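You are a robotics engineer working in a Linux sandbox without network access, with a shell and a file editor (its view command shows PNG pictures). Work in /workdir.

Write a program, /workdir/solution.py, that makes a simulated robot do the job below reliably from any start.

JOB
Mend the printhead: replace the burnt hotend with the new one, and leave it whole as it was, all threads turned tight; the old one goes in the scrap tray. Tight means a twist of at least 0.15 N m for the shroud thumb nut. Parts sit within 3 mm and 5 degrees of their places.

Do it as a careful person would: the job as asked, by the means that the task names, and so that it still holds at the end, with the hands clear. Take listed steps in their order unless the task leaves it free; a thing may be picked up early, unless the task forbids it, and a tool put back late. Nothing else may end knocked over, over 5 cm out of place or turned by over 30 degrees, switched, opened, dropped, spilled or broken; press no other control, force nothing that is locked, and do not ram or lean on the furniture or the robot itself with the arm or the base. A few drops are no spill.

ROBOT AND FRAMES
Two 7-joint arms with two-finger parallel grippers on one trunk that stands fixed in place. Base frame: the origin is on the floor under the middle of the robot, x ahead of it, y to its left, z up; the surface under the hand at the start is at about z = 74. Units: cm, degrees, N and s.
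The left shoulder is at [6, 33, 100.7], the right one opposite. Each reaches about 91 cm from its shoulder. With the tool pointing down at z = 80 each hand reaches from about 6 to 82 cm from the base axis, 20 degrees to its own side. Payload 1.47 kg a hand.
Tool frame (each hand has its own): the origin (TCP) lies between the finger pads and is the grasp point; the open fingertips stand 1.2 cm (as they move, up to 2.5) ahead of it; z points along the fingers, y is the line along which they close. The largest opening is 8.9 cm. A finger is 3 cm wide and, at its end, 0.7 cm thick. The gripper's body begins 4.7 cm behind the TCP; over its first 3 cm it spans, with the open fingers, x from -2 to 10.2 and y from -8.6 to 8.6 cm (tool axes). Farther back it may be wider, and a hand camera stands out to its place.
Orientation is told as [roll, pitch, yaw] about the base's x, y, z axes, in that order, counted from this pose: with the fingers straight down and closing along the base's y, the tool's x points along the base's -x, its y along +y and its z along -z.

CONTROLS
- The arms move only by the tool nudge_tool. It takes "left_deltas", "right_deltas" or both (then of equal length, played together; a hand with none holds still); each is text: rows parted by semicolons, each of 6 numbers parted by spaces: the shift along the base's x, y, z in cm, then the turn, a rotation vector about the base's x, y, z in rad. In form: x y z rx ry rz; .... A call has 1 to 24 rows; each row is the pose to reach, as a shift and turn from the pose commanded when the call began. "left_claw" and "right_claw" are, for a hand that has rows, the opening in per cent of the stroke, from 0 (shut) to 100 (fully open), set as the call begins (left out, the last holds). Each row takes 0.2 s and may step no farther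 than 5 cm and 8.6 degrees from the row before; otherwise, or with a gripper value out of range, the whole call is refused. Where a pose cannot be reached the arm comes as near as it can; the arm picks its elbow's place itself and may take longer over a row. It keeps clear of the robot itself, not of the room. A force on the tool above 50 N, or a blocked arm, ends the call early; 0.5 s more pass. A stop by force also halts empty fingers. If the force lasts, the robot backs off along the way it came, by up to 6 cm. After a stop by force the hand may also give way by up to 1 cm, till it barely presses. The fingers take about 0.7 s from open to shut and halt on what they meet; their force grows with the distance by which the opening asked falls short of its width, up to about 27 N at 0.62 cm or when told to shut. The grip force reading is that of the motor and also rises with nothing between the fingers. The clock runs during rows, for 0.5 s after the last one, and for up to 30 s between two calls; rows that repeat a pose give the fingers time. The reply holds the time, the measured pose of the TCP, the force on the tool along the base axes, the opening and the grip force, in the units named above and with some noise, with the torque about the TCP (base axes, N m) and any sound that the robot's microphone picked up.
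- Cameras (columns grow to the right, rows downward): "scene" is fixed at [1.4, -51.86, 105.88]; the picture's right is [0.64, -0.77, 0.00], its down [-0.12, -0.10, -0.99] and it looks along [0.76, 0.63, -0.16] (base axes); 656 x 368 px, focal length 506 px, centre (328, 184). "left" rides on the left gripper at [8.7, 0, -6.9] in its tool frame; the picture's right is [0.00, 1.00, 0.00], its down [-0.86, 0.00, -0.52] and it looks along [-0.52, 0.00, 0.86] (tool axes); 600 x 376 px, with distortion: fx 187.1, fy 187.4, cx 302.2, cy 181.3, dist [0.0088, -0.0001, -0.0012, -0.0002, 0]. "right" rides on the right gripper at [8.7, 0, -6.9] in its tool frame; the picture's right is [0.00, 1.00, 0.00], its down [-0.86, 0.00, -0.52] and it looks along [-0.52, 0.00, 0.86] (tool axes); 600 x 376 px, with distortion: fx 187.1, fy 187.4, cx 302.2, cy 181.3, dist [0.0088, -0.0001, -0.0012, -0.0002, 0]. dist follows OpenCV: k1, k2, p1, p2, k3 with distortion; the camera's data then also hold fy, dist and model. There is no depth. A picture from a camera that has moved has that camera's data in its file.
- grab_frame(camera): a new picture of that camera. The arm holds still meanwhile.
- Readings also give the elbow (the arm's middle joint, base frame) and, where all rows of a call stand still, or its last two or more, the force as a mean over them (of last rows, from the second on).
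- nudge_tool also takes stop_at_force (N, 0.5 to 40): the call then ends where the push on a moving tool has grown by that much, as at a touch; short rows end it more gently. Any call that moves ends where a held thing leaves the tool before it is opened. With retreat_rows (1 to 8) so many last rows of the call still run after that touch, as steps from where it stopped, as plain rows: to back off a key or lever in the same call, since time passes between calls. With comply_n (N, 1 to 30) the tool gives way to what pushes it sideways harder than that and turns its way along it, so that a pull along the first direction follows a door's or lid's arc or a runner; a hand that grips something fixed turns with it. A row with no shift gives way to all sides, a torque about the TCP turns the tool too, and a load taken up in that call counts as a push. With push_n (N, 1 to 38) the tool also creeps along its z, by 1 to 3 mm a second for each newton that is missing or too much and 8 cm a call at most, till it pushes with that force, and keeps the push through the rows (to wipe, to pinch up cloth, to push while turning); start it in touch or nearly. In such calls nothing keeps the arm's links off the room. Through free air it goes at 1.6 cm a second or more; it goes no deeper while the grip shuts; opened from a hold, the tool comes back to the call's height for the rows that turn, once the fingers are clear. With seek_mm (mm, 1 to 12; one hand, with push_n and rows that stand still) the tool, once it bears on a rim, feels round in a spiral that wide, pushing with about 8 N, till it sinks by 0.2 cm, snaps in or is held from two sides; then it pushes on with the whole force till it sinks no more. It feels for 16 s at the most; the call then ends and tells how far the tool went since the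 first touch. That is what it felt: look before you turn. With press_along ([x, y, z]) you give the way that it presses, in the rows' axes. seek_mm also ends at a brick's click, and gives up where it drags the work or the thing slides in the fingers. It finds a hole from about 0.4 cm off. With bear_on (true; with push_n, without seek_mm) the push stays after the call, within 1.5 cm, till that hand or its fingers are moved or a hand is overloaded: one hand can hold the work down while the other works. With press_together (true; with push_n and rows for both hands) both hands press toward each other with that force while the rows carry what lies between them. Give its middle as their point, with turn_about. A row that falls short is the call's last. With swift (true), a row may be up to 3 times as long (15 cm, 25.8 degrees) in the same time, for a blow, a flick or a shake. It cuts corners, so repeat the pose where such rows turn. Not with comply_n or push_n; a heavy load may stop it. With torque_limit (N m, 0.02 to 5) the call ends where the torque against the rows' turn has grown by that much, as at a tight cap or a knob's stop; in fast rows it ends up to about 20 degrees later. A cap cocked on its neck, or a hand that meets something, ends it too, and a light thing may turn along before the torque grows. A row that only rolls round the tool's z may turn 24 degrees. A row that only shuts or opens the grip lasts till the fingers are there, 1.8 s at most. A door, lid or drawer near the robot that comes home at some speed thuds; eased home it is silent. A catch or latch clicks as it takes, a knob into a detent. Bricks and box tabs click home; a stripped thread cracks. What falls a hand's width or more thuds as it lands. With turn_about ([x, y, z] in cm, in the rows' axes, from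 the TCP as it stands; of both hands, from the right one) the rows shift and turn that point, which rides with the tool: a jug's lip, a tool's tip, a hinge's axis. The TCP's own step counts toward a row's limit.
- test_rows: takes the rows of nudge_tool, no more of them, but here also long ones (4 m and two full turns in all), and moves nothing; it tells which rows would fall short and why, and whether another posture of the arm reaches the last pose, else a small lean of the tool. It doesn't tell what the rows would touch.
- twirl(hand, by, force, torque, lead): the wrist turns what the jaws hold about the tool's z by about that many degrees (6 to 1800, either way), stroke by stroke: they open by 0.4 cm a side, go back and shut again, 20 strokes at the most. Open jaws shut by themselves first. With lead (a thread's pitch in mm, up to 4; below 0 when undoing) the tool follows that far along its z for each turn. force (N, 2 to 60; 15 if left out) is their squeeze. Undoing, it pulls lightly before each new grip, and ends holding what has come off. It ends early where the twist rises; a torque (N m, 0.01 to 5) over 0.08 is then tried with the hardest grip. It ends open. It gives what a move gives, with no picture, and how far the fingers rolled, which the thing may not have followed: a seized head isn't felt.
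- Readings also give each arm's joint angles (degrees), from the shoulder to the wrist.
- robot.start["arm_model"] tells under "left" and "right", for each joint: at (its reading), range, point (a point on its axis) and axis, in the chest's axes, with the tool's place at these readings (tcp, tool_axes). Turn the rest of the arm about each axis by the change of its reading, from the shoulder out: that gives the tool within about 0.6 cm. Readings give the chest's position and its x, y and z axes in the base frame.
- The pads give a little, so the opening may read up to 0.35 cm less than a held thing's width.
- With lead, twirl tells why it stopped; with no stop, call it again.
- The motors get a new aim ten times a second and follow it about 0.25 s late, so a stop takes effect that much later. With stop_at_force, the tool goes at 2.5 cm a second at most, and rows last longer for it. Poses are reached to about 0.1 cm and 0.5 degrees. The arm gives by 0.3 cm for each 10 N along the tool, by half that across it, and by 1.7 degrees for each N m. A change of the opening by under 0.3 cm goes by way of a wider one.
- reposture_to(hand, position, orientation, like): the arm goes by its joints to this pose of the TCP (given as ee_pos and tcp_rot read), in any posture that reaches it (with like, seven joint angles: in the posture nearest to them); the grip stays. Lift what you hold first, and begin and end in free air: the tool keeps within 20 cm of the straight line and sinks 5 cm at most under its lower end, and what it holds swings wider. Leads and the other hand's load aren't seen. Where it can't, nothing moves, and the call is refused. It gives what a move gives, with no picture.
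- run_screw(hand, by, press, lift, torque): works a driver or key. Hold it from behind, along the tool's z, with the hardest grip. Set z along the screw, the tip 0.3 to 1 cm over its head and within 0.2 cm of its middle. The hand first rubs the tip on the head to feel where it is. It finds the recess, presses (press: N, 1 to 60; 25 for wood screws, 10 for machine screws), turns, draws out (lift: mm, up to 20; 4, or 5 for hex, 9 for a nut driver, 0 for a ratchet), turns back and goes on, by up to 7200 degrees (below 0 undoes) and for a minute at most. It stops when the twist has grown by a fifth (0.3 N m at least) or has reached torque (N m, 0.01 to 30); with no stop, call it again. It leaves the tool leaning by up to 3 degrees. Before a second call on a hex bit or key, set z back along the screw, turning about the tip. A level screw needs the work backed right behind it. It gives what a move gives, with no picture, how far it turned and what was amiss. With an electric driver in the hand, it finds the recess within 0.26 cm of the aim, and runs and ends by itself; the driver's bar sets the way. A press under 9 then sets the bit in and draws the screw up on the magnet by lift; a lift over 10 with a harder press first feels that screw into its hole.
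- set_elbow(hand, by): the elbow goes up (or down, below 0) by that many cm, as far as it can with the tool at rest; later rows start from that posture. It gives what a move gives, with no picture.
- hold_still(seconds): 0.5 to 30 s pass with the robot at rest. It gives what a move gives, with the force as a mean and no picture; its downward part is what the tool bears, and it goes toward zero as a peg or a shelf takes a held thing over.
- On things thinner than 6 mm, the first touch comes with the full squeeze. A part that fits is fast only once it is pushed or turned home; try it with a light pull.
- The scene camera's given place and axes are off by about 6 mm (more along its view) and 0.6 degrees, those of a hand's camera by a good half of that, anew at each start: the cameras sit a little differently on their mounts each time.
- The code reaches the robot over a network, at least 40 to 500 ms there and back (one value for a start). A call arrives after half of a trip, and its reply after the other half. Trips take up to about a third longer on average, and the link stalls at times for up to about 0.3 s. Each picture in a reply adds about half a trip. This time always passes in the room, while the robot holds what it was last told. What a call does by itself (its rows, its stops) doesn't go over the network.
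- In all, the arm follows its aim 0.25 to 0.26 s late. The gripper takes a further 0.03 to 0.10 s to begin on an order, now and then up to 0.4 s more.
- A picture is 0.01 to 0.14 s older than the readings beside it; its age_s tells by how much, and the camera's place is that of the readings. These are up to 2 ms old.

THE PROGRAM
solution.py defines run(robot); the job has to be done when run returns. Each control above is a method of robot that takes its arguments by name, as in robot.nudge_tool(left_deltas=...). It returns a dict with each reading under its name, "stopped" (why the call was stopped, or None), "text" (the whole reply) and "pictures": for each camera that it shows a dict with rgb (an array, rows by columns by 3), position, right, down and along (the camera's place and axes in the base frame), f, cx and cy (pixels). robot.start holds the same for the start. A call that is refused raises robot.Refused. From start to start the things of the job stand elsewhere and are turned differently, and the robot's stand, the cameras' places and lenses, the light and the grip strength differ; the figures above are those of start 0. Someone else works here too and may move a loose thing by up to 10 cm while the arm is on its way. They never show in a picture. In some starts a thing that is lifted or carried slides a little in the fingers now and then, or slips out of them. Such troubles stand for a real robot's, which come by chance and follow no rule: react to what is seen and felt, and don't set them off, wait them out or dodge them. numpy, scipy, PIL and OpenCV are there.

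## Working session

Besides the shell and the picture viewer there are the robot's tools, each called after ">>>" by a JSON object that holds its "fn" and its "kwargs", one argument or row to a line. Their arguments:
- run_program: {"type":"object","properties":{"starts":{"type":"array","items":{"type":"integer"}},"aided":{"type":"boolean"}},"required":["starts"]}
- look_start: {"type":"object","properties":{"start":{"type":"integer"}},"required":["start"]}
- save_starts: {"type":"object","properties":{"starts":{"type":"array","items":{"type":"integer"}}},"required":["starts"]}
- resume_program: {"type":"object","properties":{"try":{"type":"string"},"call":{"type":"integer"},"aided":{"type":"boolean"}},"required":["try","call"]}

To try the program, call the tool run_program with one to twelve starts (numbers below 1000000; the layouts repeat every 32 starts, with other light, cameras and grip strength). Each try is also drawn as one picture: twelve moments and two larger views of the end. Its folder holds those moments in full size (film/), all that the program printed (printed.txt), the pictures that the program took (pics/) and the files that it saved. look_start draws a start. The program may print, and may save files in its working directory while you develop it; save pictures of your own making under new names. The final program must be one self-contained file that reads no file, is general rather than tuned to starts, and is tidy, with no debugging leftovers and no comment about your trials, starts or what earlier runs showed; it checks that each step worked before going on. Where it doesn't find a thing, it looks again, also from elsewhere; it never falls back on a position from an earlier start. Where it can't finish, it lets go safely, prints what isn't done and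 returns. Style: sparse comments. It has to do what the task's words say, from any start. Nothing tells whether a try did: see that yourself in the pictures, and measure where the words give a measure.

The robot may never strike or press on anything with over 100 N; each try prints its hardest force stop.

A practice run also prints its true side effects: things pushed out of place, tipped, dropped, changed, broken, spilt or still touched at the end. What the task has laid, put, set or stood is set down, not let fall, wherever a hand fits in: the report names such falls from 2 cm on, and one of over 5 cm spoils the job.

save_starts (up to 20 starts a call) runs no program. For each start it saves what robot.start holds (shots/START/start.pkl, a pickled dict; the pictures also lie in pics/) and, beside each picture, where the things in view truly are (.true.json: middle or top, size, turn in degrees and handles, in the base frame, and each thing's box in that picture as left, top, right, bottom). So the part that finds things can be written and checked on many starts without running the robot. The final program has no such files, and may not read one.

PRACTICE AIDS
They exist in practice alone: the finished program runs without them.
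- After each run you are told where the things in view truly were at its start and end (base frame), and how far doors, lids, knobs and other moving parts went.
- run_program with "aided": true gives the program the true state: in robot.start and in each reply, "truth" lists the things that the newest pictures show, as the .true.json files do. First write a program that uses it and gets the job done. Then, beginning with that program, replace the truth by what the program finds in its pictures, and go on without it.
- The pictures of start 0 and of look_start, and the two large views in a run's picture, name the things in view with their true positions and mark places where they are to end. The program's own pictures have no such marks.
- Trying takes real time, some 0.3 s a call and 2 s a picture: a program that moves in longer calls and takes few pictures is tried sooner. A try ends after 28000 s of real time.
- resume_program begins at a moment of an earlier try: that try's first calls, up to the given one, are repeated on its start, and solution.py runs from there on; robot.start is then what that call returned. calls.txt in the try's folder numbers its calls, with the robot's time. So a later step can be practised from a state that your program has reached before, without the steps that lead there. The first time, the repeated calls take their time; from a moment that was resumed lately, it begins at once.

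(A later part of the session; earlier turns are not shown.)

```bash
cd /workdir && cat src/d_hand.py src/e_scene.py
```

```text
# ---------------------------------------------------------------- hands

@lru_cache
def gripper_points(width):
    tip, half = fingertip_reach(width), width / 2
    finger = np.vstack([filled((-1.5, 1.5), (half, half + 0.7), (tip - 1.8, tip)),
                        filled((-1.5, 1.5), (half, half + 1.4), (tip - 4.2, tip - 1.8), 1.2),
                        filled((-1.9, 1.9), (half, half + 2.6), (-4.7, tip - 4.2), 1.5)])
    return np.vstack([finger, finger * [1, -1, 1],
                      filled((-2, 2), (-8.6, 8.6), (-7.7, -4.7), 2.1),
                      filled((2, 10.3), (-2.4, 2.4), (-7.7, -5.2), 2.6),
                      filled((-4.5, 11.6), (-4.5, 4.5), (-12, -8), 4.6),
                      box((-4.5, 4.5), (-4.5, 4.5), (-29, -23, -17))])


def yaw_and_tilt(axes):
    turned = axes @ TOOL_DOWN
    yaw = np.degrees(np.arctan2(turned[1, 0] - turned[0, 1], turned[0, 0] + turned[1, 1]))
    return yaw, Rotation.from_matrix(turned @ turn("z", -yaw)).as_rotvec()


class Hand:
    def __init__(self, robot, name, readings):
        self.robot, self.name, self.readings = robot, name, readings
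        self.side = 1 if name == "left" else -1
        self.shoulder = np.array([6, 33 * self.side, 100.7])
        self.home = Pose(np.array([36, 30 * self.side, 100.0]), tool_axes(30 * self.side))
        self.mount = np.zeros(6)
        self.part = self.grip = self.hold = None

    def read(self, key):
        return np.array(self.readings[f"{self.name}_{key}"], float)

    @property
    def pose(self):
        return Pose(self.read("ee_pos"), turn("xyz", self.read("tcp_rot")) @ TOOL_DOWN)

    @property
    def width(self):
        return float(self.read("gripper_width"))

    def wrist_angle(self, pose):
        """Roughly what the last joint would read at a pose."""
        return wrap(self.side * (yaw_and_tilt(pose.R)[0] - 1.3 * heading(pose.p - self.shoulder)) - 196)

    def wrist_travel(self, pose):
        downward = self.pose.R[2, 2] < -0.75
        return self.wrist_angle(pose) - (self.read("joint angles")[6] if downward else self.wrist_angle(self.pose))

    def stretch(self, pose):
        """How far the wrist would be from the shoulder at a pose."""
        along, across = pose.R[:, 2], pose.p - self.shoulder
        depth = across @ along
        return np.hypot(depth - 24.7, np.linalg.norm(across - depth * along) - 7.6)

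    def reaches(self, pose, spare=0.0):
        along = pose.R[:, 2]
        natural = along[2] < -0.75 or abs(wrap(heading(along) - heading(pose.p - self.shoulder))) < 35
        return natural and 25 < self.stretch(pose) < 64.2 - spare and abs(self.wrist_angle(pose)) < 168 - 10 * spare

    def at_height(self, pose, height):
        """A pose put at a height, and drawn in as far as the arm's length demands."""
        pose = pose.shifted(UP * (height - pose.p[2]))
        return pose.shifted(unit((self.shoulder - pose.p) * (1 - UP)) * max(0, self.stretch(pose) - 64.5))

    def outline(self, opening=0.0):
        """Points on the hand and what it holds, in the tool's frame."""
        points = gripper_points(round(max(self.width, opening), 1))
        return np.vstack([points, self.hold.apply(self.part.shape.points)]) if self.part else points

    def look(self):
        return View(self.robot.grab_frame(camera=self.name)["pictures"][self.name], self.mount, self.width)

    def call(self, control, **arguments):
        try:
            reply = getattr(self.robot, control)(**arguments)
        except self.robot.Refused as refusal:
            raise Trouble(f"a move was refused ({refusal})") from None
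        self.readings.update(reply)
        if self.part and (self.width < 0.9 or "left the tool" in (reply["stopped"] or "")):
            part, self.part = self.part, None
            part.lose(self.pose.times(self.hold))
            raise Trouble(f"the {part.name} slipped out of the fingers")
        return reply

    def rows(self, rows, opening=None, **options):
        """Plays rows; returns why they were stopped, if they were."""
        options[f"{self.name}_deltas"] = ";".join(" ".join(f"{value:.4f}" for value in row) for row in rows)
        if opening is not None:
            options[f"{self.name}_claw"] = min(100.0, 100 * opening / 8.85)
        return self.call("nudge_tool", **options)["stopped"]

    def line(self, start, end, step):
        """Poses from start to end that turn the way the wrist has room for."""
        (yaw, tilt), (end_yaw, end_tilt) = yaw_and_tilt(start.R), yaw_and_tilt(end.R)
        swing = wrap(end_yaw - yaw)
        if abs(swing) > 25 or flat_distance(start.p, end.p) > 6:
            expected = self.side * self.wrist_travel(end)
            swing = expected + wrap(swing - expected)
        degrees = abs(swing) + np.degrees(np.linalg.norm(end_tilt - tilt))
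        count = int(max(np.linalg.norm(end.p - start.p) / step, degrees / 8)) + 1
        return [Pose(start.p + f * (end.p - start.p),
                     Rotation.from_rotvec(tilt + f * (end_tilt - tilt)).as_matrix() @ tool_axes(yaw + f * swing))
                for f in np.arange(1, count + 1) / count]

    def follow(self, path, opening=None):
        path = path + path[-1:]
        for first in range(0, len(path), 20):
            start = self.pose
            poses = self.line(start, path[first], 4.5) + path[first + 1:first + 20]
            if len(poses) > 24:
                raise FallsShort(f"the {self.name} hand does not get to its place")
            stopped = self.rows([offset(start, pose) for pose in poses], opening)
            if stopped and "force" in stopped:
                raise Trouble(f"the {self.name} hand met something")

    def move(self, target, opening=None, step=1.2):
        self.follow(self.line(self.pose, target, step), opening)

    def rise(self, by, opening=None):
        self.move(self.pose.shifted(UP * by), opening)

    def settle(self, target, within=0.05):
        """Trims away what friction in the joints leaves of an error."""
        for _ in range(4):
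            error = offset(self.pose, target)
            if np.linalg.norm(error[:2]) < within and abs(error[2]) < 0.12 and np.linalg.norm(error[3:]) < within / 6:
                return
            if np.linalg.norm(error[:3]) > 2 or np.linalg.norm(error[3:]) > 0.14:
                break
            self.rows([error * (1 if np.linalg.norm(error[:3]) > 0.25 else 0.65)])
        if np.linalg.norm(self.pose.p - target.p) > 0.4 or angle_between(self.pose.R, target.R) > 4:
            raise FallsShort(f"the {self.name} hand does not get to its place")

    def feel(self, shift, force, step=0.15):
        """Creeps along a shift; tells whether it touched something."""
        count = int(np.linalg.norm(shift) / step) + 1
        row = np.r_[shift, 0, 0, 0] / count
        for first in range(0, count, 24):
            if self.rows(np.outer(np.arange(1, min(24, count - first) + 1), row), stop_at_force=force):
                return True
        return False

    def set_fingers(self, opening):
        self.rows(np.zeros((2, 6)), opening)

    def let_go(self, opening):
        part, self.part = self.part, None
        if part:
            part.pose = self.pose.times(self.hold)
        self.set_fingers(opening)

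    def twirl(self, degrees, **options):
        reply = self.call("twirl", hand=self.name, by=degrees, lead=np.sign(degrees) * THREAD_PITCH_MM, **options)
        return abs(reply.get("fingers rolled", 0)), reply["stopped"] or ""


def offset(start, end):
    return np.r_[end.p - start.p, Rotation.from_matrix(end.R @ start.R.T).as_rotvec()]


# ---------------------------------------------------------------- the bench and what is on it

Grip = namedtuple("Grip", "pose width rest across lean offset")


def make_grips(rests, yaws, middle=0.0):
    """Poses of the tool in a part's frame. At yaws of 0 and 180 it closes along the part's y, at others across.

    rests: for each way of lying, the width to grip, the level for the fingertips and the least for their corners.
    """
    grips = []
    for (rest, (width, level, least)), yaw in product(rests.items(), yaws):
        for lean, aside in [(0, 0), (14, 0), (-14, 0), (25, 0), (-25, 0), (0, 0.9), (0, -0.9)]:
            tips = turn("z", yaw) @ [aside, 0, max(level, least + 1.5 * abs(np.sin(np.radians(lean))))] + [middle, 0, 0]
            axes = tool_axes(yaw, lean)
            tool = Pose(np.zeros(3), turn("y", rest)).times(Pose(tips - fingertip_reach(width) * axes[:, 2], axes))
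            grips.append(Grip(tool, width, rest, yaw % 180 != 0, lean, aside))
    return grips


class Part:
    """A loose thing. Its first grip is the one that it is seated with."""

    def __init__(self, name, shape, grips=(), turns=(np.eye(3),), mark=None):
        self.name, self.shape, self.grips, self.turns = name, shape, grips, turns
        self.mark = mark
        self.pose = None
        self.seat = None
        self.seated = False
        self.missing = False
        self.failed = []

    def lose(self, last_seen):
        self.pose, self.seated, self.missing = last_seen, False, True

    def find_at(self, pose):
        """The shroud looks the same either way round: its ears are taken to have turned the least."""
        if self.shape is SHROUD and abs(pose.R[2, 2]) > 0.7 and (pose.R * self.pose.R).sum(0) @ (0.3, 1, 0) < 0:
            pose = Pose(pose.p, pose.R @ turn("z", 180))
        self.pose, self.missing = pose, False

    def alike(self, pose):
        """The poses that it may be taken to have: by its symmetry, or since the fingers will turn it so."""
        return [Pose(pose.p, pose.R @ axes) for axes in self.turns]

    def by_mark(self, view, pose):
        """An upright pose, made exact by the round mark on the part's top; None if that is not seen."""
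        if self.mark is None or pose.R[2, 2] < 0.97:
            return None
        kind, height = self.mark
        mark = pose.apply([0, 0, height])
        pixel = view.disc(mark, kind)
        return None if pixel is None else pose.shifted(view.on_plane(pixel, mark[2]) - mark)


def make_hotend(name, shape):
    grips = make_grips({0: (2.2, -0.26, -0.8)}, (0, 180), -0.6) + make_grips({0: (6.4, -0.65, -0.8)}, (90, 270), -0.3)
    return Part(name, shape, grips, [turn("x", angle) for angle in (0, 13, -13)])


def make_nut():
    grips = make_grips({0: (2.2, -0.31, -0.55), 90: (2.2, -0.35, -0.75), -90: (2.2, -0.35, -0.75)}, (0,))
    grips += make_grips({90: (1.7, -0.45, -0.75), -90: (1.7, -0.45, -0.75), 180: (2.2, -0.4, -0.58)}, (90,))
    return Part("thumb nut", NUT, grips, [turn("z", angle) for angle in range(0, 360, 30)], ("insert", 0.85))


def make_shroud():
    grips = make_grips({0: (4.0, 0.55, 0.55), 90: (4.6, 1.15, 0.8), 180: (4.6, 0.2, 0.0)}, (0, 180))
    grips += make_grips({0: (4.0, 0.55, 0.55), 180: (4.6, -0.9, -1.15)}, (90, 270))
    return Part("fan shroud", SHROUD, grips, mark=("hub", 1.34))


HEAD_BOXES = [((-4.4, -7.5, -2), (5.5, 7.5, 0.35)), ((0, -7, 0), (2.2, 7, 2.1)), ((-1.9, -5.9, 2.1), (4.3, 5.9, 2.65)),
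              ((-1.4, -1.45, 2.5), (1.4, 1.45, 3.3)), ((1.4, -1.45, 2.5), (2.1, 1.45, 4.3))]
HEAD_BOXES += [((-r, y - r, 2.5), (r, y + r, top)) for y in (STUD_SPAN, -STUD_SPAN) for r, top in ((0.5, 5.2), (0.2, STUD_TOP))]
TRAY_BOXES = [((-6.5, -5, -3), (6.5, 5, TRAY_FLOOR - 1.4))]
TRAY_BOXES += [((x - 0.4, -5, -3), (x + 0.4, 5, 1.4)) for x in (-6.2, 6.2)]
TRAY_BOXES += [((-6.5, y - 0.4, -3), (6.5, y + 0.4, 1.4)) for y in (-4.7, 4.7)]


def box_distance(points, pose, low, high):
    local = pose.local(points)
    beyond = np.maximum(np.subtract(low, local), local - high)
    return np.linalg.norm(np.maximum(beyond, 0), axis=-1) + np.minimum(beyond.max(-1), 0)


class Scene:
    def __init__(self):
        self.head = None
        self.card = None
        self.card_width = 0.0
        self.open_spots = np.zeros((0, 3))
        self.side = 1
        self.burnt = make_hotend("burnt hotend", BURNT_HOTEND)
        self.new = make_hotend("new hotend", NEW_HOTEND)
        self.shroud = make_shroud()
        self.nuts = [make_nut(), make_nut()]
        self.tray = Part("scrap tray", TRAY)
        self.parts = [self.burnt, self.new, self.shroud, *self.nuts]

    def place_head(self, head):
        """Sets the printhead's frame, and with it the seats of its parts."""
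        self.head = head
        seats = [(0, HOTEND_AXIS, 0), (0, HOTEND_AXIS, 0), (0, EAR_TOP - 0.4, 0),
                 (STUD_SPAN, EAR_TOP + 0.85, 90), (-STUD_SPAN, EAR_TOP + 0.85, 90)]
        for part, (y, z, yaw) in zip(self.parts, seats):
            part.seat = Pose(head.apply([0, y, z]), head.R @ turn("z", yaw * self.side))
            if part is not self.new:
                part.pose, part.seated = part.seat, True

    def obstacles(self, without=None):
        card = Pose(self.card.p, self.card.R @ turn("y", CARD_LEAN))
        boxes = [(card, (0, -self.card_width / 2 - 1, -3), (8, self.card_width / 2 + 1, 31))]
        boxes += [(self.head, *limits) for limits in HEAD_BOXES]
        for part in self.parts + [self.tray]:
            if part is not without and part.pose is not None and not part.missing:
                boxes += [(part.pose, *limits) for limits in (TRAY_BOXES if part is self.tray else part.shape.boxes)]
        return boxes

    def clearance(self, points, without=None):
        return np.min([box_distance(points, *solid) for solid in self.obstacles(without)], axis=0)

    def room(self, points, without=None):
        """How near any of the points comes to anything but the bench."""
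        middle = points.mean(0)
        radius = np.linalg.norm(points - middle, axis=1).max() + 3
        near = [solid for solid in self.obstacles(without) if box_distance(middle, *solid) < radius]
        return min([3.0] + [box_distance(points, *solid).min() for solid in near])

    def at_head(self, part, pose=None):
        """Whether a part may be lying on the printhead or against it."""
        pose = pose or part.pose
        return box_distance(pose.apply(part.shape.corners), self.head, (-4.4, -7.5, -2), (5.5, 7.5, 12)).min() < 0.4

    def on_card(self, point):
        x, y, _ = self.card.local(point)
        return x > -0.3 and abs(y) < self.card_width / 2 + 3

    def in_tray(self, point, margin=0.0):
        return self.tray.pose is not None and (abs(self.tray.pose.local(point)[..., :2]) < np.add((6.2, 4.7), margin)).all(-1)

    def find_head(self, views):
        """The printhead shows as two green nuts with the orange shroud between them; the card's pictures lie farther."""
        nuts = []
        for first, second in combinations(views, 2):
            for (a, _), (b, _) in product(first.blobs("green", 25), second.blobs("green", 25)):
                point, miss = triangulate([(first, a), (second, b)])
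                if miss < 0.9 and abs(point[2] - BENCH - EAR_TOP - 1) < 1.8:
                    nuts.append(point)
        heads = []
        for a, b in permutations(nuts, 2):
            head = Pose(np.r_[(a + b)[:2] / 2, BENCH], turn("z", heading(a - b) - 90))
            plate = head.apply(filled((-2.3, 2.3), (-3.5, 3.5), (EAR_TOP, EAR_TOP), 0.3))
            orange = np.mean([view.sample(view.masks["orange"], plate).mean() for view in views])
            if a[1] > b[1] and abs(np.linalg.norm(a - b) - 2 * STUD_SPAN) < 1.2 and orange > 0.12:
                heads.append(head)
        if heads:
            self.place_head(min(heads, key=lambda head: head.p[0]))
        return bool(heads)

    def find_card(self, views):
        """The card's foot is the long line behind the printhead where the bench turns white."""
        plane = self.head.p + grid(np.arange(2, 30, 0.2), np.arange(-45, 45, 0.5), [0.0])[:, :, 0]
        edge = []
        for view in views:
            white, bench = (view.sample(view.masks[colour], plane) > 0.5 for colour in ("white", "bench"))
            begins = bench[:-8] & bench[1:-7] & ~white[2:-6] & white[5:-3] & white[8:] & (white[3:-5] | ~bench[3:-5])
            edge += [plane[column.argmax() + 3, j] for j, column in enumerate(begins.T) if column.any()]
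        lines = []
        for yaw in np.arange(-25, 25.1, 1.0):
            local = Pose(self.head.p, turn("z", yaw)).local(np.reshape(edge, (-1, 3)))
            for distance in np.arange(3, 18, 0.3):
                along = local[abs(local[:, 0] - distance) < 0.5, 1]
                lines.append((len(along), yaw, distance, along))
        count, yaw, distance, along = max(lines, key=lambda line: line[0])
        if count < 30:
            return False
        along = max((along[(along >= end) & (along < end + CARD_WIDTH + 1)] for end in along), key=len)
        low, high = along.min(), along.max()
        frame = Pose(self.head.p, turn("z", yaw))
        self.card = Pose(frame.apply([distance, (low + high) / 2, 0]), frame.R)
        self.card_width = max(high - low, 2 * CARD_WIDTH - (high - low))
        return True

    def find_open_spots(self, views):
        """Places before the printhead with bare bench all round."""
        plane = self.head.p + grid(np.arange(-22, 12, 0.5), np.arange(-36, 30, 0.5), [0.0])[:, :, 0]
        bare = np.max([view.sample(view.masks["bench"] * (view.masks["light"] < 0.45), plane) for view in views], 0)
        inner = cv2.erode((bare > 0.5).astype(np.uint8), np.ones((13, 13)), borderValue=0)
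        self.open_spots = plane[::3, ::3][inner[::3, ::3] > 0]
        return len(self.open_spots) > 50

    def sightings(self, part, view):
        """Places on the bench's level behind patches of the part's colour, the likeliest first."""
        others = [other for other in self.parts if other is not part and other.shape is part.shape and not other.missing]
        points = []
        for pixel, area in view.blobs(part.shape.colours[-1], 20):
            point = view.on_plane(pixel, BENCH + 1.1)
            size = area * (np.linalg.norm(point - view.camera().p) / view.focal[0]) ** 2 / part.shape.area
            taken = any(np.linalg.norm(view.project(other.pose.p) - pixel) < np.sqrt(area) for other in others)
            if 0.08 < size < 9 and not taken and not self.on_card(point) and flat_distance(point, self.head.p) < 45:
                far = 0 if part.pose is None else flat_distance(point, part.pose.p)
                points.append((far / 10 + abs(np.log(size / 0.9)), pixel, point))
        return [(pixel, point) for _, pixel, point in sorted(points, key=lambda item: item[0])[:4]]

    def match(self, part, views, point, rest):
        """The part's best pose near a point, lying flat in a given way, and its score."""
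        floor = TRAY_FLOOR if part is not self.tray and self.in_tray(point) else 0
        starts = [part.shape.lying(point, yaw, rest).shifted(UP * floor) for yaw in range(0, 360, 45)]
        rough = [fit(part.shape, views, start, (1.5, 1.5, 0, 0, 0, 25), blurs=(3,)) for start in starts]
        return fit(part.shape, views, max(rough, key=lambda result: result[1])[0], (1, 1, 0, 0, 0, 15))

    def search(self, part, views):
        """The pose of an upright part in any one of some views, or None."""
        found = []
        for view in views:
            for _, point in self.sightings(part, view):
                pose, score = self.match(part, [view], point, 0)
                shown = view.sample(view.masks["clear"], pose.apply(part.shape.points)).mean()
                if score > 0.55:
                    found.append((score + 0.5 * shown, pose))
        return max(found, key=lambda item: item[0])[1] if found else None

    def dark_things(self):
        """Corners of the solids that are as dark as the burnt hotend."""
        solids = [self.head.apply(box(*zip(low, high)).clip((-9, -9, 0), None)) for low, high in HEAD_BOXES]
        return solids + ([] if self.shroud.missing else [self.shroud.pose.apply(SHROUD.pieces[-1][1])])

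    def find_fins(self, views):
        """On the printhead the burnt hotend shows only by the stripes of its fins: their strength, and its pose."""
        found = []
        for height in np.arange(1.8, 8.1, 0.25):
            plane = self.head.p + grid(np.arange(-9, 9, 0.08), np.arange(-12, 12, 0.08), [height])[:, :, 0]
            field = cv2.GaussianBlur(np.mean([view.stripes(plane) for view in views], 0), (0, 0), 5)
            strength = np.linalg.norm(field, axis=2)
            at = np.unravel_index(strength.argmax(), strength.shape)
            found.append((strength[at], Pose(plane[at] - UP * 0.6, turn("z", heading(field[at]) / 2))))
        return max(found, key=lambda item: item[0])

    def recognise(self, part, views, point):
        """The pose of a part that may lie in any way, from views of it from several sides; or None."""
        sights = []
        for view in views:
            pixels = [pixel for pixel, _ in self.sightings(part, view)]
            if pixels:
                sights.append((view, min(pixels, key=lambda pixel: np.linalg.norm(pixel - view.project(point)))))
        if len(sights) < 2:
            return None
        point = triangulate(sights)[0]
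        found = []
        for rest in part.shape.rests:
            if point[2] < BENCH + 3.2:
                found.append(self.match(part, views, point, rest))
            if self.room(point[None], part) < np.linalg.norm(part.shape.corners, axis=1).max():
                starts = [Pose(point, part.shape.lying(point, yaw, rest).R) for yaw in range(0, 360, 45)]
                rough = [fit(part.shape, views, start, (1, 1, 1, 20, 20, 25), blurs=(3,)) for start in starts]
                pose, score = fit(part.shape, views, max(rough, key=lambda result: result[1])[0], (1, 1, 1, 20, 20, 20))
                found.append((pose, score - 0.03))
        ranks = [score + 0.2 * np.mean([part.by_mark(view, pose) is not None for view in views]) for pose, score in found]
        return found[np.argmax(ranks)][0] if found and max(ranks) > 0.3 else None
```

```bash
cd /workdir && cat src/f_handling.py src/g_job.py
```

```text
# ---------------------------------------------------------------- handling

HOVER = 4.5
LOOKOUTS = [(52, 16, 99, 10, -20), (56, 24, 96, 25, -25), (45, 13, 102, 10, -10)]
Pick = namedtuple("Pick", "cost hand pose grip opening")


def opening_for(grip):
    return min(grip.width + 2.0, 1.4 * max(grip.width, 3.0))


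def is_plain(grip):
    return not (grip.rest or grip.across or grip.offset)


class Handling:
    """Finding, picking up, carrying and setting down."""

    def __init__(self, robot):
        readings = dict(robot.start)
        self.hands = [Hand(robot, name, readings) for name in ("left", "right")]
        self.scene = Scene()

    @property
    def main(self):
        """The hand on the printhead's side; its camera is the calibrated one."""
        return self.hands[0 if self.scene.side > 0 else 1]

    def travel(self, hand, target, opening=None):
        """Goes to a pose over whatever lies between; what is carried stays low."""
        for other in self.hands:
            if other is not hand and np.linalg.norm(other.pose.p - other.home.p) > 3 and target is not hand.home:
                self.travel(other, other.home)
        start, step = hand.pose, 1.3 if hand.part else 2.5
        if flat_distance(start.p, target.p) < 0.8 and angle_between(start.R, target.R) < 6:
            return hand.move(target, opening)
        points, line = hand.outline(opening or 0), [start] + hand.line(start, target, step)
        heights = []
        for pose in line:
            height = min(start.p[2], target.p[2]) if hand.part else pose.p[2]
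            height = max(height, BENCH + 3.1 - (points @ pose.R[2]).min())
            while height < BENCH + 27 and self.scene.room(hand.at_height(pose, height).apply(points), hand.part) < 0.9:
                height += 0.4
            heights.append(height)
        heights = np.maximum(heights, np.maximum(heights[1:] + heights[-1:], heights[:1] + heights[:-1]))
        heights = np.minimum(np.maximum.accumulate(heights), np.maximum.accumulate(heights[::-1])[::-1])
        corners = [start, *map(hand.at_height, line, heights), target]
        path = [pose for a, b in zip(corners, corners[1:]) for pose in hand.line(a, b, step * 1.2)]
        hand.follow(path, opening)

    def lookout(self, hand, number):
        x, y, z, yaw, pitch = LOOKOUTS[number]
        return Pose(np.array([x, y * hand.side, z], float), tool_axes(yaw * hand.side, pitch))

    def viewpoints(self, point, distances):
        """Up to three posts, each a hand and its pose, that look down at a point from different sides."""
        hand = min(self.hands, key=lambda hand: (max(70, flat_distance(point, hand.shoulder)), hand is not self.main))
        sight, chosen = np.array([-0.45, 0, 0.89]), []
        for distance, pitch, yaw in product(distances, (0, -22, 22), range(20, 380, 30)):
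            axes = tool_axes(yaw * hand.side, pitch)
            tool = Pose(point - axes @ (sight * distance + [8.7, 0, -6.9]), axes)
            fresh = all(axes @ sight @ (other.R @ sight) < 0.8 for other in chosen)
            if fresh and hand.reaches(tool, 0.5) and self.scene.room(tool.apply(gripper_points(8.85))) > 1.5:
                chosen.append(tool)
        now = hand.read("joint angles")[6]
        return [(hand, tool) for tool in sorted(chosen[:3], key=lambda tool: -np.sign(now) * hand.wrist_angle(tool))]

    def look_for(self, hand, part):
        view = hand.look()
        if part is self.scene.burnt:
            view.hide(self.scene.dark_things())
        return view

    def look_from(self, hand, tool, part=None):
        with suppress(FallsShort):
            self.travel(hand, tool, 8.85)
        return self.look_for(hand, part)

    def find(self, part):
        scene, strength, fins = self.scene, 0, None
        if part is scene.burnt and flat_distance(part.pose.p, scene.head.p) < 13:
            posts = self.viewpoints(scene.head.p + UP * 3.5, (16, 22, 29, 38))
            strength, fins = scene.find_fins([self.look_from(*post) for post in posts])
            if flat_distance(fins.p, part.seat.p) < 0.5 and abs(fins.p[2] - part.seat.p[2]) < 0.7 and not part.failed:
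                fins = part.seat
        pose = fins if strength > 0.1 and scene.at_head(part, fins) else self.look_round(part) or fins
        if pose is None:
            raise GiveUp(f"the {part.name} is nowhere to be seen")
        part.find_at(pose)

    def look_round(self, part):
        """Looks for a part where it was last seen, round the printhead, and from farther off."""
        scene = self.scene
        places = [scene.head.p + UP * 2]
        if part.pose is not None:
            places.insert(0, np.r_[part.pose.p[:2], BENCH + 1])
        posts = [post for place in places for post in self.viewpoints(place, (24, 32))]
        posts += [(hand, self.lookout(hand, number)) for number in range(len(LOOKOUTS)) for hand in self.hands]
        for hand, tool in posts:
            view = self.look_from(hand, tool, part)
            if part is scene.tray:
                poses = [scene.search(part, [view])]
            else:
                poses = (self.examine(part, view, pixel, point) for pixel, point in scene.sightings(part, view)[:2])
            pose = next((pose for pose in poses if pose is not None), None)
            if pose is not None:
                return pose
        return None

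    def examine(self, part, view, pixel, point):
        """Looks from all sides at something of the part's colour; returns the part's pose, if that is what it is."""
        for height in (6, 3.5):
            raised = view.on_plane(pixel, BENCH + height)
            if box_distance(raised, self.scene.head, (-3, -6, 0), (4.3, 6, 8)) < 0:
                point = view.on_plane(pixel, BENCH + 4.5)
        views = [self.look_from(*post, part) for post in self.viewpoints(point, (17, 22, 29, 38))]
        return self.scene.recognise(part, views, point)

    def check_place(self, hand, part):
        """Looks at a loose part from near by; tells whether it is where it was thought to be."""
        view, before = self.look_for(hand, part), part.pose
        pose, score = fit(part.shape, [view], before, (0.7, 0.7, 0, 0, 0, 10))
        marked = part.by_mark(view, pose)
        if marked is not None:
            pose = marked
        elif part is self.scene.tray or score < 0.45:
            pose = self.scene.search(part, [view]) if part is self.scene.tray else None
        if pose is None:
            part.lose(before)
            raise Trouble(f"the {part.name} is not where it was")
        part.pose = pose
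        return flat_distance(pose.p, before.p) < 1.2

    def room_for(self, hand, part, pose, grip, opening=None, spare=0.0):
        """How much room the open hand has on its way down to a grip; below 0 if it cannot get there."""
        tool = pose.times(grip.pose)
        if tool.R[2, 2] > -0.1 or not hand.reaches(tool, spare) or hand.stretch(tool.shifted(UP * HOVER)) > 64.7:
            return -1
        points = tool.apply(gripper_points(opening or opening_for(grip)))
        if points[:, 2].min() < BENCH + 0.15:
            return -1
        return self.scene.room(np.vstack([points, points + UP * 1.2, points + UP * 2.4]), part)

    def picks(self, part):
        """The ways to take hold of a part where it lies, the best first."""
        picks = []
        for hand, pose, grip in product(self.hands, part.alike(part.pose), part.grips):
            tool = pose.times(grip.pose)
            tilt = np.degrees(np.arccos(np.clip(-tool.R[2, 2], -1, 1)))
            fitting = hand is self.main and tilt < 5 and is_plain(grip) if part.seated else tilt < 42
            tried = sum(np.linalg.norm(tool.p - other.p) < 0.8 and angle_between(tool.R, other.R) < 12 for other in part.failed)
            cost = tilt / 8 + 2 * abs(grip.offset) + max(0, grip.width - 4.6) + 4 * tried + (hand is not self.main)
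            cost += abs(hand.wrist_angle(tool) + 55) / 250 + max(0, hand.stretch(tool) - 63)
            for opening, extra in ((opening_for(grip), 0), (grip.width + 1, 2.5)) if fitting else ():
                room = self.room_for(hand, part, pose, grip, opening)
                if room > -0.5:
                    picks.append(Pick(cost + extra + 12 * max(0, 0.4 - room), hand, pose, grip, opening))
                if room > 0.2:
                    break
        return sorted(picks, key=lambda pick: pick.cost)

    def spots(self, part, pose):
        """Free places for a part in a given pose, turned about the upright at will; the handiest first."""
        scene, spots = self.scene, self.scene.open_spots
        spots = spots[scene.clearance(spots + UP, part) > 3.9]
        spots = spots[[not scene.in_tray(spot, 1) and scene.card.local(spot)[0] < -8 for spot in spots]]
        choices = product(spots, range(-165, 181, 15))
        for spot, swing in sorted(choices, key=lambda c: flat_distance(c[0], pose.p) + abs(c[1]) / 12):
            place = part.shape.on_bench(spot, turn("z", swing) @ pose.R)
            if scene.room(place.apply(part.shape.corners), part) > 2.9:
                yield place

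    def flat_spots(self, part, pose, grip):
        return self.spots(part, part.shape.lying(pose.p, heading(pose.R[:, 1]) - 90, grip.rest))

    def plan(self, part, goals):
        """A pick and where to take the part: to a goal, or else to a spot from which it can get there.

        goals: gives the part's poses that would do for a hand and a grip.
        """
        ends = []
        for hand, grip in product(self.hands, part.grips):
            goal = next((goal for goal in goals(hand, grip) if self.room_for(hand, part, goal, grip) > 0.35), None)
            if goal is not None:
                ends.append((hand, grip, goal))
        picks = self.picks(part)
        lies_well = part.seated or part is self.scene.burnt or not self.scene.at_head(part)
        for pick, (hand, grip, goal) in product(picks if lies_well else (), ends):
            if pick.hand is hand and pick.grip is grip and pick.cost < max(picks[0].cost, 1) + 4.5:
                return pick, goal, True
        for pick in picks[:5] if ends else ():
            onward = [(hand, grip) for hand, grip, _ in ends if abs(grip.rest) == abs(pick.grip.rest)]
            onward = sorted(onward, key=lambda way: (not is_plain(way[1]), abs(way[1].lean)))[:4]
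            for spot in self.flat_spots(part, pick.pose, pick.grip):
                if self.room_for(pick.hand, part, spot, pick.grip) > 0.5 and (not onward or any(
                        self.room_for(hand, part, pose, grip, spare=1.2) > 0.8
                        for (hand, grip), pose in product(onward, part.alike(spot)) if abs(pose.R[2, 1]) < 0.1)):
                    return pick, spot, False
        part.lose(part.pose)
        raise Trouble(f"there is no way to move the {part.name}")

    def fetch(self, part, goals):
        """Gets a part into a hand that can take it to one of the goals; returns both."""
        for _ in range(6):
            pick, goal, final = self.plan(part, goals)
            if self.take(part, pick):
                if final:
                    return pick.hand, goal
                self.set_down(pick.hand, goal)
                if pick.grip.rest != 0 or pick.pose.R[2, 2] < 0.95:
                    self.find(part)
                    break
        raise Trouble(f"the {part.name} is not yet in hand")

    def reach_round(self, hand, part, tool, opening):
        self.travel(hand, tool.shifted(UP * 3), opening)
        hand.settle(tool.shifted(UP * 3), 0.2)
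        if hand.feel(tool.p - hand.pose.p, 5, step=0.35):
            self.miss(hand, part, opening)
        hand.settle(tool, 0.07 if part.seated else 0.15)

    def miss(self, hand, part, opening):
        hand.set_fingers(opening)
        hand.rise(HOVER)
        if not part.seated:
            part.lose(part.pose)
        raise Trouble(f"the fingers did not get hold of the {part.name}")

    def take(self, part, pick):
        """Takes hold of a part and lifts it; returns False if it is seen to have moved."""
        _, hand, pose, grip, opening = pick
        turned = part.pose.R.T @ pose.R
        part.failed.append(pose.times(grip.pose))
        if not self.scene.at_head(part) or (part.pose.p[2] < BENCH + 1.6 and part is not self.scene.burnt):
            self.travel(hand, pose.times(grip.pose).shifted(UP * HOVER), opening + 1)
            if not self.check_place(hand, part):
                return False
            pose = Pose(part.pose.p, part.pose.R @ turned)
        self.reach_round(hand, part, pose.times(grip.pose), opening)
        hand.set_fingers(0)
        if not 0.7 * grip.width < hand.width < grip.width + 0.6:
            self.miss(hand, part, opening)
        hand.part, hand.grip, hand.hold = part, grip, Pose(hand.pose.local(pose.p), grip.pose.R.T)
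        hand.hold.p[1] = grip.pose.inverse().p[1]
        part.failed = []
        self.lift(hand)
        return True

    def lift(self, hand):
        """Draws the held part out of its seat, or out from under the printhead's edge."""
        part, scene = hand.part, self.scene
        if scene.at_head(part):
            points = hand.pose.apply(hand.outline())
            points = points[scene.clearance(points, part) > 0.3]

            def snags(aside):
                shifts = [aside / 2 + UP * 0.3] + [aside + UP * height for height in np.arange(0.3, 4, 0.4)]
                return sum((scene.clearance(points + shift, part) < 0.15).sum() for shift in shifts)

            asides = [turn("z", yaw) @ [far, 0, 0] for far in (1.5, 3) for yaw in range(0, 360, 45)]
            aside = min([np.zeros(3)] + ([] if part.seated else asides), key=snags)
            if aside.any():
                hand.feel(UP * 0.3, 12)
                hand.feel(aside, 8, step=0.2)
            if hand.feel(UP * 1.8, 12, step=0.2):
                hand.let_go(hand.width + 1.5)
                hand.rise(HOVER)
                if np.linalg.norm(part.pose.p - part.seat.p) < 0.8:
                    part.pose, part.seated = part.seat, True
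                else:
                    part.lose(part.pose)
                raise Trouble(f"the {part.name} does not come free")
        part.seated = False

    def set_down(self, hand, goal):
        """Should this fail, the spot is not used again."""
        part, spots = hand.part, self.scene.open_spots
        self.scene.open_spots = spots[flat_distance(spots, goal.p) > 3]
        tool = goal.times(hand.hold.inverse())
        self.travel(hand, tool.shifted(UP * 2.6))
        hand.settle(tool.shifted(UP * 2.6), 0.4)
        touched = hand.feel(tool.p + UP * 0.9 - hand.pose.p, 3, step=0.3) or hand.feel(-UP * 2.2, 2.5)
        if touched and hand.pose.p[2] > tool.p[2] + 1.4:
            hand.rise(3)
            raise Trouble(f"something is in the way of the {part.name}")
        self.scene.open_spots = spots
        tipped = tool.R[2, 2] > -0.75
        if tipped:
            hand.rise(0.2)
        hand.let_go(hand.width + 1.2)
< truncated lines 293-307 >
..., part):
        """Moves a part from the printhead to a free spot."""
        while self.scene.at_head(part):
            picks = self.picks(part)
            if not picks:
                part.lose(part.pose)
                raise Trouble(f"there is no way to take hold of the {part.name}")
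            seated = part.seated
            if self.take(part, picks[0]):
                self.put_by(picks[0].hand)
                if not seated and part.mark:
                    self.find(part)

    def stand_up(self, part):
        """Tips a part that lies on its side or its top till it is upright.

        A nut takes a quarter turn at a time. The shroud is stood on an ear, past its balance, and let sink.
        """

        def tipped(hand, grip):
            rest = 180 if part.pose.R[2, 2] < -0.6 else 90
            axes = tool_axes(180, 80 if part.shape is SHROUD and rest == 180 else 50) @ grip.pose.R.T
            if hand is not self.main or grip[2:] != (rest, rest == 180, -25, 0) or axes[2, 2] < -0.5:
                return ()
            return (spot.shifted(UP * 0.6) for spot in islice(self.spots(part, Pose(part.pose.p, axes)), 1500))

        for _ in range(6):
            self.take_away(part)
            if part.mark is None or part.pose.R[2, 2] > 0.9:
                return
            self.set_down(*self.fetch(part, tipped))
            self.find(part)
        raise Trouble(f"the {part.name} does not stand up")

    def regroup(self):
        """Puts by what is held, and finds what has gone astray or may have been knocked by it."""
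        things = self.scene.parts + [self.scene.tray]
        for hand in self.hands:
            if part := hand.part:
                self.put_by(hand)
                part.lose(part.pose)
        while part := next((part for part in things if part.missing), None):
            before = part.pose
            self.find(part)
            if before is not None and np.linalg.norm(part.pose.p - before.p) > 2:
                for other in self.scene.parts:
                    loose = other is not part and not other.seated and not self.scene.in_tray(other.pose.p)
                    if loose and flat_distance(other.pose.p, part.pose.p) < 9:
                        other.lose(other.pose)


# ---------------------------------------------------------------- the job

class Job(Handling):
    def survey(self):
        scene, views = self.scene, {hand: [] for hand in self.hands}
        for number in range(len(LOOKOUTS)):
            for hand in sorted(self.hands, key=lambda hand: hand.side * hand.pose.p[1]):
                hand.move(self.lookout(hand, number), 8.85, step=4.0)
            for hand in self.hands:
                views[hand].append(hand.look())
            every = sum(views.values(), [])
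            if scene.find_head(every) and scene.find_card(every) and scene.find_open_spots(every):
                break
        else:
            raise GiveUp("the printhead was not found")
        scene.side = 1 if scene.head.p[1] > -2 else -1
        for part in (scene.tray, scene.new):
            part.pose = scene.search(part, every)
            part.missing = part.pose is None
        self.calibrate()
        scene.find_card(views[self.main])

    def calibrate(self):
        """Finds the printhead and the main camera's true place together, from looks all round."""
        hand, scene, sights = self.main, self.scene, []

        def marks(values):
            head = Pose(values[6:9], turn("z", values[9]))
            return head, head.apply([(0, STUD_SPAN, EAR_TOP + 1.7), (0, -STUD_SPAN, EAR_TOP + 1.7),
                                     (0, 0, EAR_TOP + 0.94 + values[10])])

        def misfit(values):
            places = marks(values)[1]
            errors = [(view.project(places[i], view.camera(values[:6])) - pixel) / 0.3 for view, i, pixel in sights]
            return np.concatenate(errors + [values[:3] / 0.5, values[3:6] / 0.012, [(values[8] - BENCH) / 0.02],
                                            (values[6:10] - start[6:10]) / 5, values[10:] / 0.04])

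        values = start = np.r_[hand.mount, scene.head.p, heading(scene.head.R[:, 0]), 0]
        for back, up, yaw in [(2, 17, 25), (0, 11.5, 25), (0, 11.5, 80), (0, 11.5, 130), (0, 11.5, 190), (0, 11.5, 255)]:
            tool = Pose(scene.head.apply([-back, 0, up]), tool_axes(yaw * hand.side))
            while scene.room(tool.apply(gripper_points(8.85))) < 1.5:
                tool = tool.shifted([-1, 0, 0.5])
            view = self.look_from(hand, tool)
            nuts = [fit(NUT, [view], nut.seat, (1, 1, 0, 0, 0, 0), blurs=(5, 2.5, 0.8))[0] for nut in scene.nuts]
            guesses = [nut.apply([0, 0, 0.85]) for nut in nuts]
            guesses.append(np.mean(guesses, 0) - UP * 0.76)
            for i, guess in enumerate(guesses):
                pixel = view.disc(guess, "hub" if i == 2 else "insert")
                if pixel is not None:
                    sights.append((view, i, pixel))
            result = least_squares(misfit, values, loss="soft_l1", x_scale="jac")
            values = result.x
            hand.mount[:] = values[:6]
            scene.place_head(marks(values)[0])
        if len(sights) < 10 or np.median(abs(result.fun[:2 * len(sights)])) > 2:
            raise Trouble("the looks at the printhead do not agree")

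    def reach_nut(self, nut):
        grip = nut.grips[0]
        self.reach_round(self.main, nut, nut.pose.times(grip.pose), opening_for(grip))

    def take_off_nut(self, nut):
        hand = self.main
        if nut.seated:
            self.reach_nut(nut)
            turned, stopped = 0, ""
            while "come off" not in stopped:
                if turned > 2 * THREAD_DEGREES:
                    hand.rise(HOVER, 4.2)
                    nut.lose(nut.seat)
                    raise Trouble("a thumb nut does not come off")
                rolled, stopped = hand.twirl(-1800, force=40)
                turned += max(rolled, 200)
            hand.part, hand.grip, hand.hold = nut, nut.grips[0], nut.grips[0].pose.inverse()
            hand.set_fingers(0)
            self.lift(hand)
            self.put_by(hand)
        self.take_away(nut)

    def take_off_shroud(self):
        self.take_away(self.scene.shroud)

    def tray_places(self):
        scene, shape = self.scene, self.scene.burnt.shape
        offsets = sorted(product((0, -1.3, 1.3, -2.6, 2.6), (0, -1.1, 1.1, -2.1, 2.1)), key=lambda o: np.hypot(*o))
        places = [shape.lying(scene.tray.pose.apply([x, y, 0]), yaw).shifted(UP * TRAY_FLOOR)
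                  for x, y in offsets for yaw in range(0, 360, 15)]
        return [place for place in places if scene.in_tray(place.apply(shape.corners), -0.9).all()]

    def scrapped(self):
        scene, pose = self.scene, self.scene.burnt.pose
        return pose.p[2] < BENCH + 2 and scene.in_tray(pose.apply(BURNT_HOTEND.corners), 0.3).all()

    def scrap_old_hotend(self):
        scene, part = self.scene, self.scene.burnt
        if self.scrapped():
            return
        places = self.tray_places()
        hand, _ = self.fetch(part, lambda hand, grip: places * is_plain(grip))
        grip = hand.grip._replace(pose=hand.hold.inverse())
        for looks in range(4):
            places = sorted(self.tray_places(), key=lambda place: abs(hand.wrist_travel(place.times(grip.pose))) // 40)
            goal = next((place for place in places if self.room_for(hand, part, place, grip) > 0.8), None)
            goal = goal or next((place for place in places if self.room_for(hand, part, place, grip) > 0.2), None)
            if goal is None:
                raise Trouble("the scrap tray is out of this hand's reach")
            tool = goal.times(grip.pose)
            if looks and flat_distance(tool.p, hand.pose.p) < 2.5:
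                break
            self.travel(hand, tool.shifted(UP * 3.5))
            self.check_place(hand, scene.tray)
        self.set_down(hand, goal)
        self.check_place(hand, scene.tray)
        self.check_place(hand, part)
        if not self.scrapped():
            raise Trouble("the burnt hotend is not in the tray")

    def seen_hold(self, hand):
        """The held part's pose in the tool's frame, supposing that it has not slid along the fingers."""
        part, tool, view = hand.part, hand.pose, hand.look()
        expected = tool.times(hand.hold)
        if part.mark:
            pose = part.by_mark(view, expected)
        else:
            pose, score = fit(part.shape, [view], expected, (0.5, 0, 0, 0, 0, 0), tool.R)
            pose = pose if score > 0.5 else None
        if pose is None or flat_distance(pose.p, expected.p) > 0.3:
            raise Trouble(f"the {part.name} has shifted in the fingers")
        return tool.inverse().times(pose)

    def bring_over_seat(self, part, above):
        """Fetches a part and holds it at an offset from its seat; returns the tool's pose with the part home."""
        self.stand_up(part)
        hand, goal = self.fetch(part, lambda hand, grip: [part.seat] * (hand is self.main and is_plain(grip) and not grip.lean))
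        before = hand.hold = self.seen_hold(hand)
        self.travel(hand, goal.times(hand.hold.inverse()).shifted(above))
        hand.hold = self.seen_hold(hand)
        if np.linalg.norm(hand.hold.p - before.p) > 0.18:
            raise Trouble(f"the {part.name} has slid in the fingers")
        tool = goal.times(hand.hold.inverse())
        hand.settle(tool.shifted(above), 0.06)
        return tool

    def sink_onto_studs(self, tool):
        hand = self.main
        hand.feel(UP * (tool.p[2] - hand.pose.p[2] - 0.5), 3, step=0.1)
        if hand.pose.p[2] > tool.p[2] + 0.27:
            hand.rows(np.zeros((5, 6)), push_n=6, seek_mm=3)
        if hand.pose.p[2] > tool.p[2] + 0.27:
            hand.feel(UP * 2, 12, step=0.2)
            raise Trouble(f"the {hand.part.name} does not go onto its stud")

    def leave_in_seat(self, part):
        hand = self.main
        hand.let_go(opening_for(part.grips[0]))
        hand.rise(3)
        view = hand.look()
        pose, score = fit(part.shape, [view], part.seat, (0.3, 0.3, 0, 0, 0, 3))
        marked = part.by_mark(view, pose)
        pose = marked or pose
        seen = marked is not None or score > 0.5
        if not seen or np.linalg.norm(pose.p - part.seat.p) > 0.27 or angle_between(pose.R, part.seat.R) > 4:
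            part.lose(part.pose)
            raise Trouble(f"the {part.name} does not sit right")
        part.pose, part.seated = part.seat, True

    def fit_new_hotend(self):
        hand, part, inward = self.main, self.scene.new, self.scene.head.R[:, 0]
        tool = self.bring_over_seat(part, UP * 1.9 - inward * 0.3)
        # Low enough for the fins to meet the fork, yet with the collar above it; then the neck drops in.
        placed = not hand.feel(UP * (tool.p[2] + 1.12 - hand.pose.p[2]), 3, step=0.1)
        placed = placed and hand.feel(inward * 0.8, 2.5, step=0.04)
        for force in (6, 14) if placed else ():
            hand.feel(UP * (tool.p[2] - hand.pose.p[2] - 0.4), force, step=0.1)
            if hand.pose.p[2] < tool.p[2] + 0.2:
                return self.leave_in_seat(part)
        hand.feel(UP * 2, 15, step=0.2)
        raise Trouble("the new hotend does not go into its cradle")

    def fit_shroud(self):
        self.sink_onto_studs(self.bring_over_seat(self.scene.shroud, UP * 1.9))
        self.leave_in_seat(self.scene.shroud)

    def nut_gap(self, nut):
        """How far a nut on its stud stands above its seat, or None if it is not seen there."""
        view = self.main.look()
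        gaps = np.arange(-0.5, 1.5, 0.01)
        for guess in (0, 0.4, 0.8):
            pixel = view.disc(nut.seat.p + UP * (0.85 + guess), "insert")
            if pixel is not None:
                errors = np.linalg.norm(view.project(nut.seat.p + np.outer(gaps + 0.85, UP)) - pixel, axis=1)
                return gaps[errors.argmin()] if errors.min() < 4 else None
        return None

    def fit_nut(self, nut):
        hand = self.main
        if nut.seated:
            self.reach_nut(nut)
        else:
            tool = self.bring_over_seat(nut, UP * (THREAD_LENGTH + 1.1))
            self.sink_onto_studs(tool.shifted(UP * THREAD_LENGTH))
            hand.part, nut.pose, nut.seated = None, nut.seat, True
        turned, tight = 0, False
        while not tight and turned < THREAD_DEGREES + 600:
            rolled, stopped = hand.twirl(int(np.clip(THREAD_DEGREES + 200 - turned, 200, 1800)), force=20, torque=TIGHT)
            turned += max(rolled, 50)
            tight = "rose to the torque" in stopped
        for torque in (0.19, 0.17):
            tight = tight or "rose to the torque" in hand.twirl(120, force=40, torque=torque)[1]
        hand.rise(2)
        self.travel(hand, nut.seat.times(nut.grips[0].pose).shifted(UP * 3), 5.2)
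        gap = self.nut_gap(nut)
        if gap is None or gap > 0.7:
            nut.lose(nut.seat)
            raise Trouble("a thumb nut is not on its thread")
        nut.pose = nut.seat.shifted(UP * max(gap, 0))
        if gap > 0.2 and tight:
            self.take_off_nut(nut)
            raise Trouble("a thumb nut jammed before it was home")
        if gap > 0.2 or not tight:
            raise Trouble("a thumb nut is not tight yet")

    def attempt(self, step, *arguments):
        for _ in range(15):
            try:
                if self.scene.card is not None:
                    self.regroup()
                return step(*arguments)
            except Trouble as trouble:
                print(f"Trying again: {trouble}.")
        raise GiveUp("the step failed again and again")

    def stand_back(self):
        for hand in self.hands:
            try:
                if hand.part:
                    self.put_by(hand)
                if self.scene.card is not None:
                    self.travel(hand, hand.home)
            except (Trouble, GiveUp) as trouble:
                print(f"While standing back: {trouble}.")


def run(robot):
    job = Job(robot)
    first, second = job.scene.nuts
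    steps = [("find the printhead", job.survey),
             ("take off the first thumb nut", job.take_off_nut, first),
             ("take off the second thumb nut", job.take_off_nut, second),
             ("take off the fan shroud", job.take_off_shroud),
             ("put the burnt hotend in the scrap tray", job.scrap_old_hotend),
             ("fit the new hotend", job.fit_new_hotend),
             ("fit the fan shroud", job.fit_shroud),
             ("fit and tighten the first thumb nut", job.fit_nut, first),
             ("fit and tighten the second thumb nut", job.fit_nut, second)]
    try:
        while steps:
            job.attempt(*steps[0][1:])
            steps.pop(0)
        print("The printhead is mended.")
    except (GiveUp, robot.Refused) as reason:
        print(f"Stopped: {reason}. Not done: {'; '.join(step[0] for step in steps)}.")
    job.stand_back()
```

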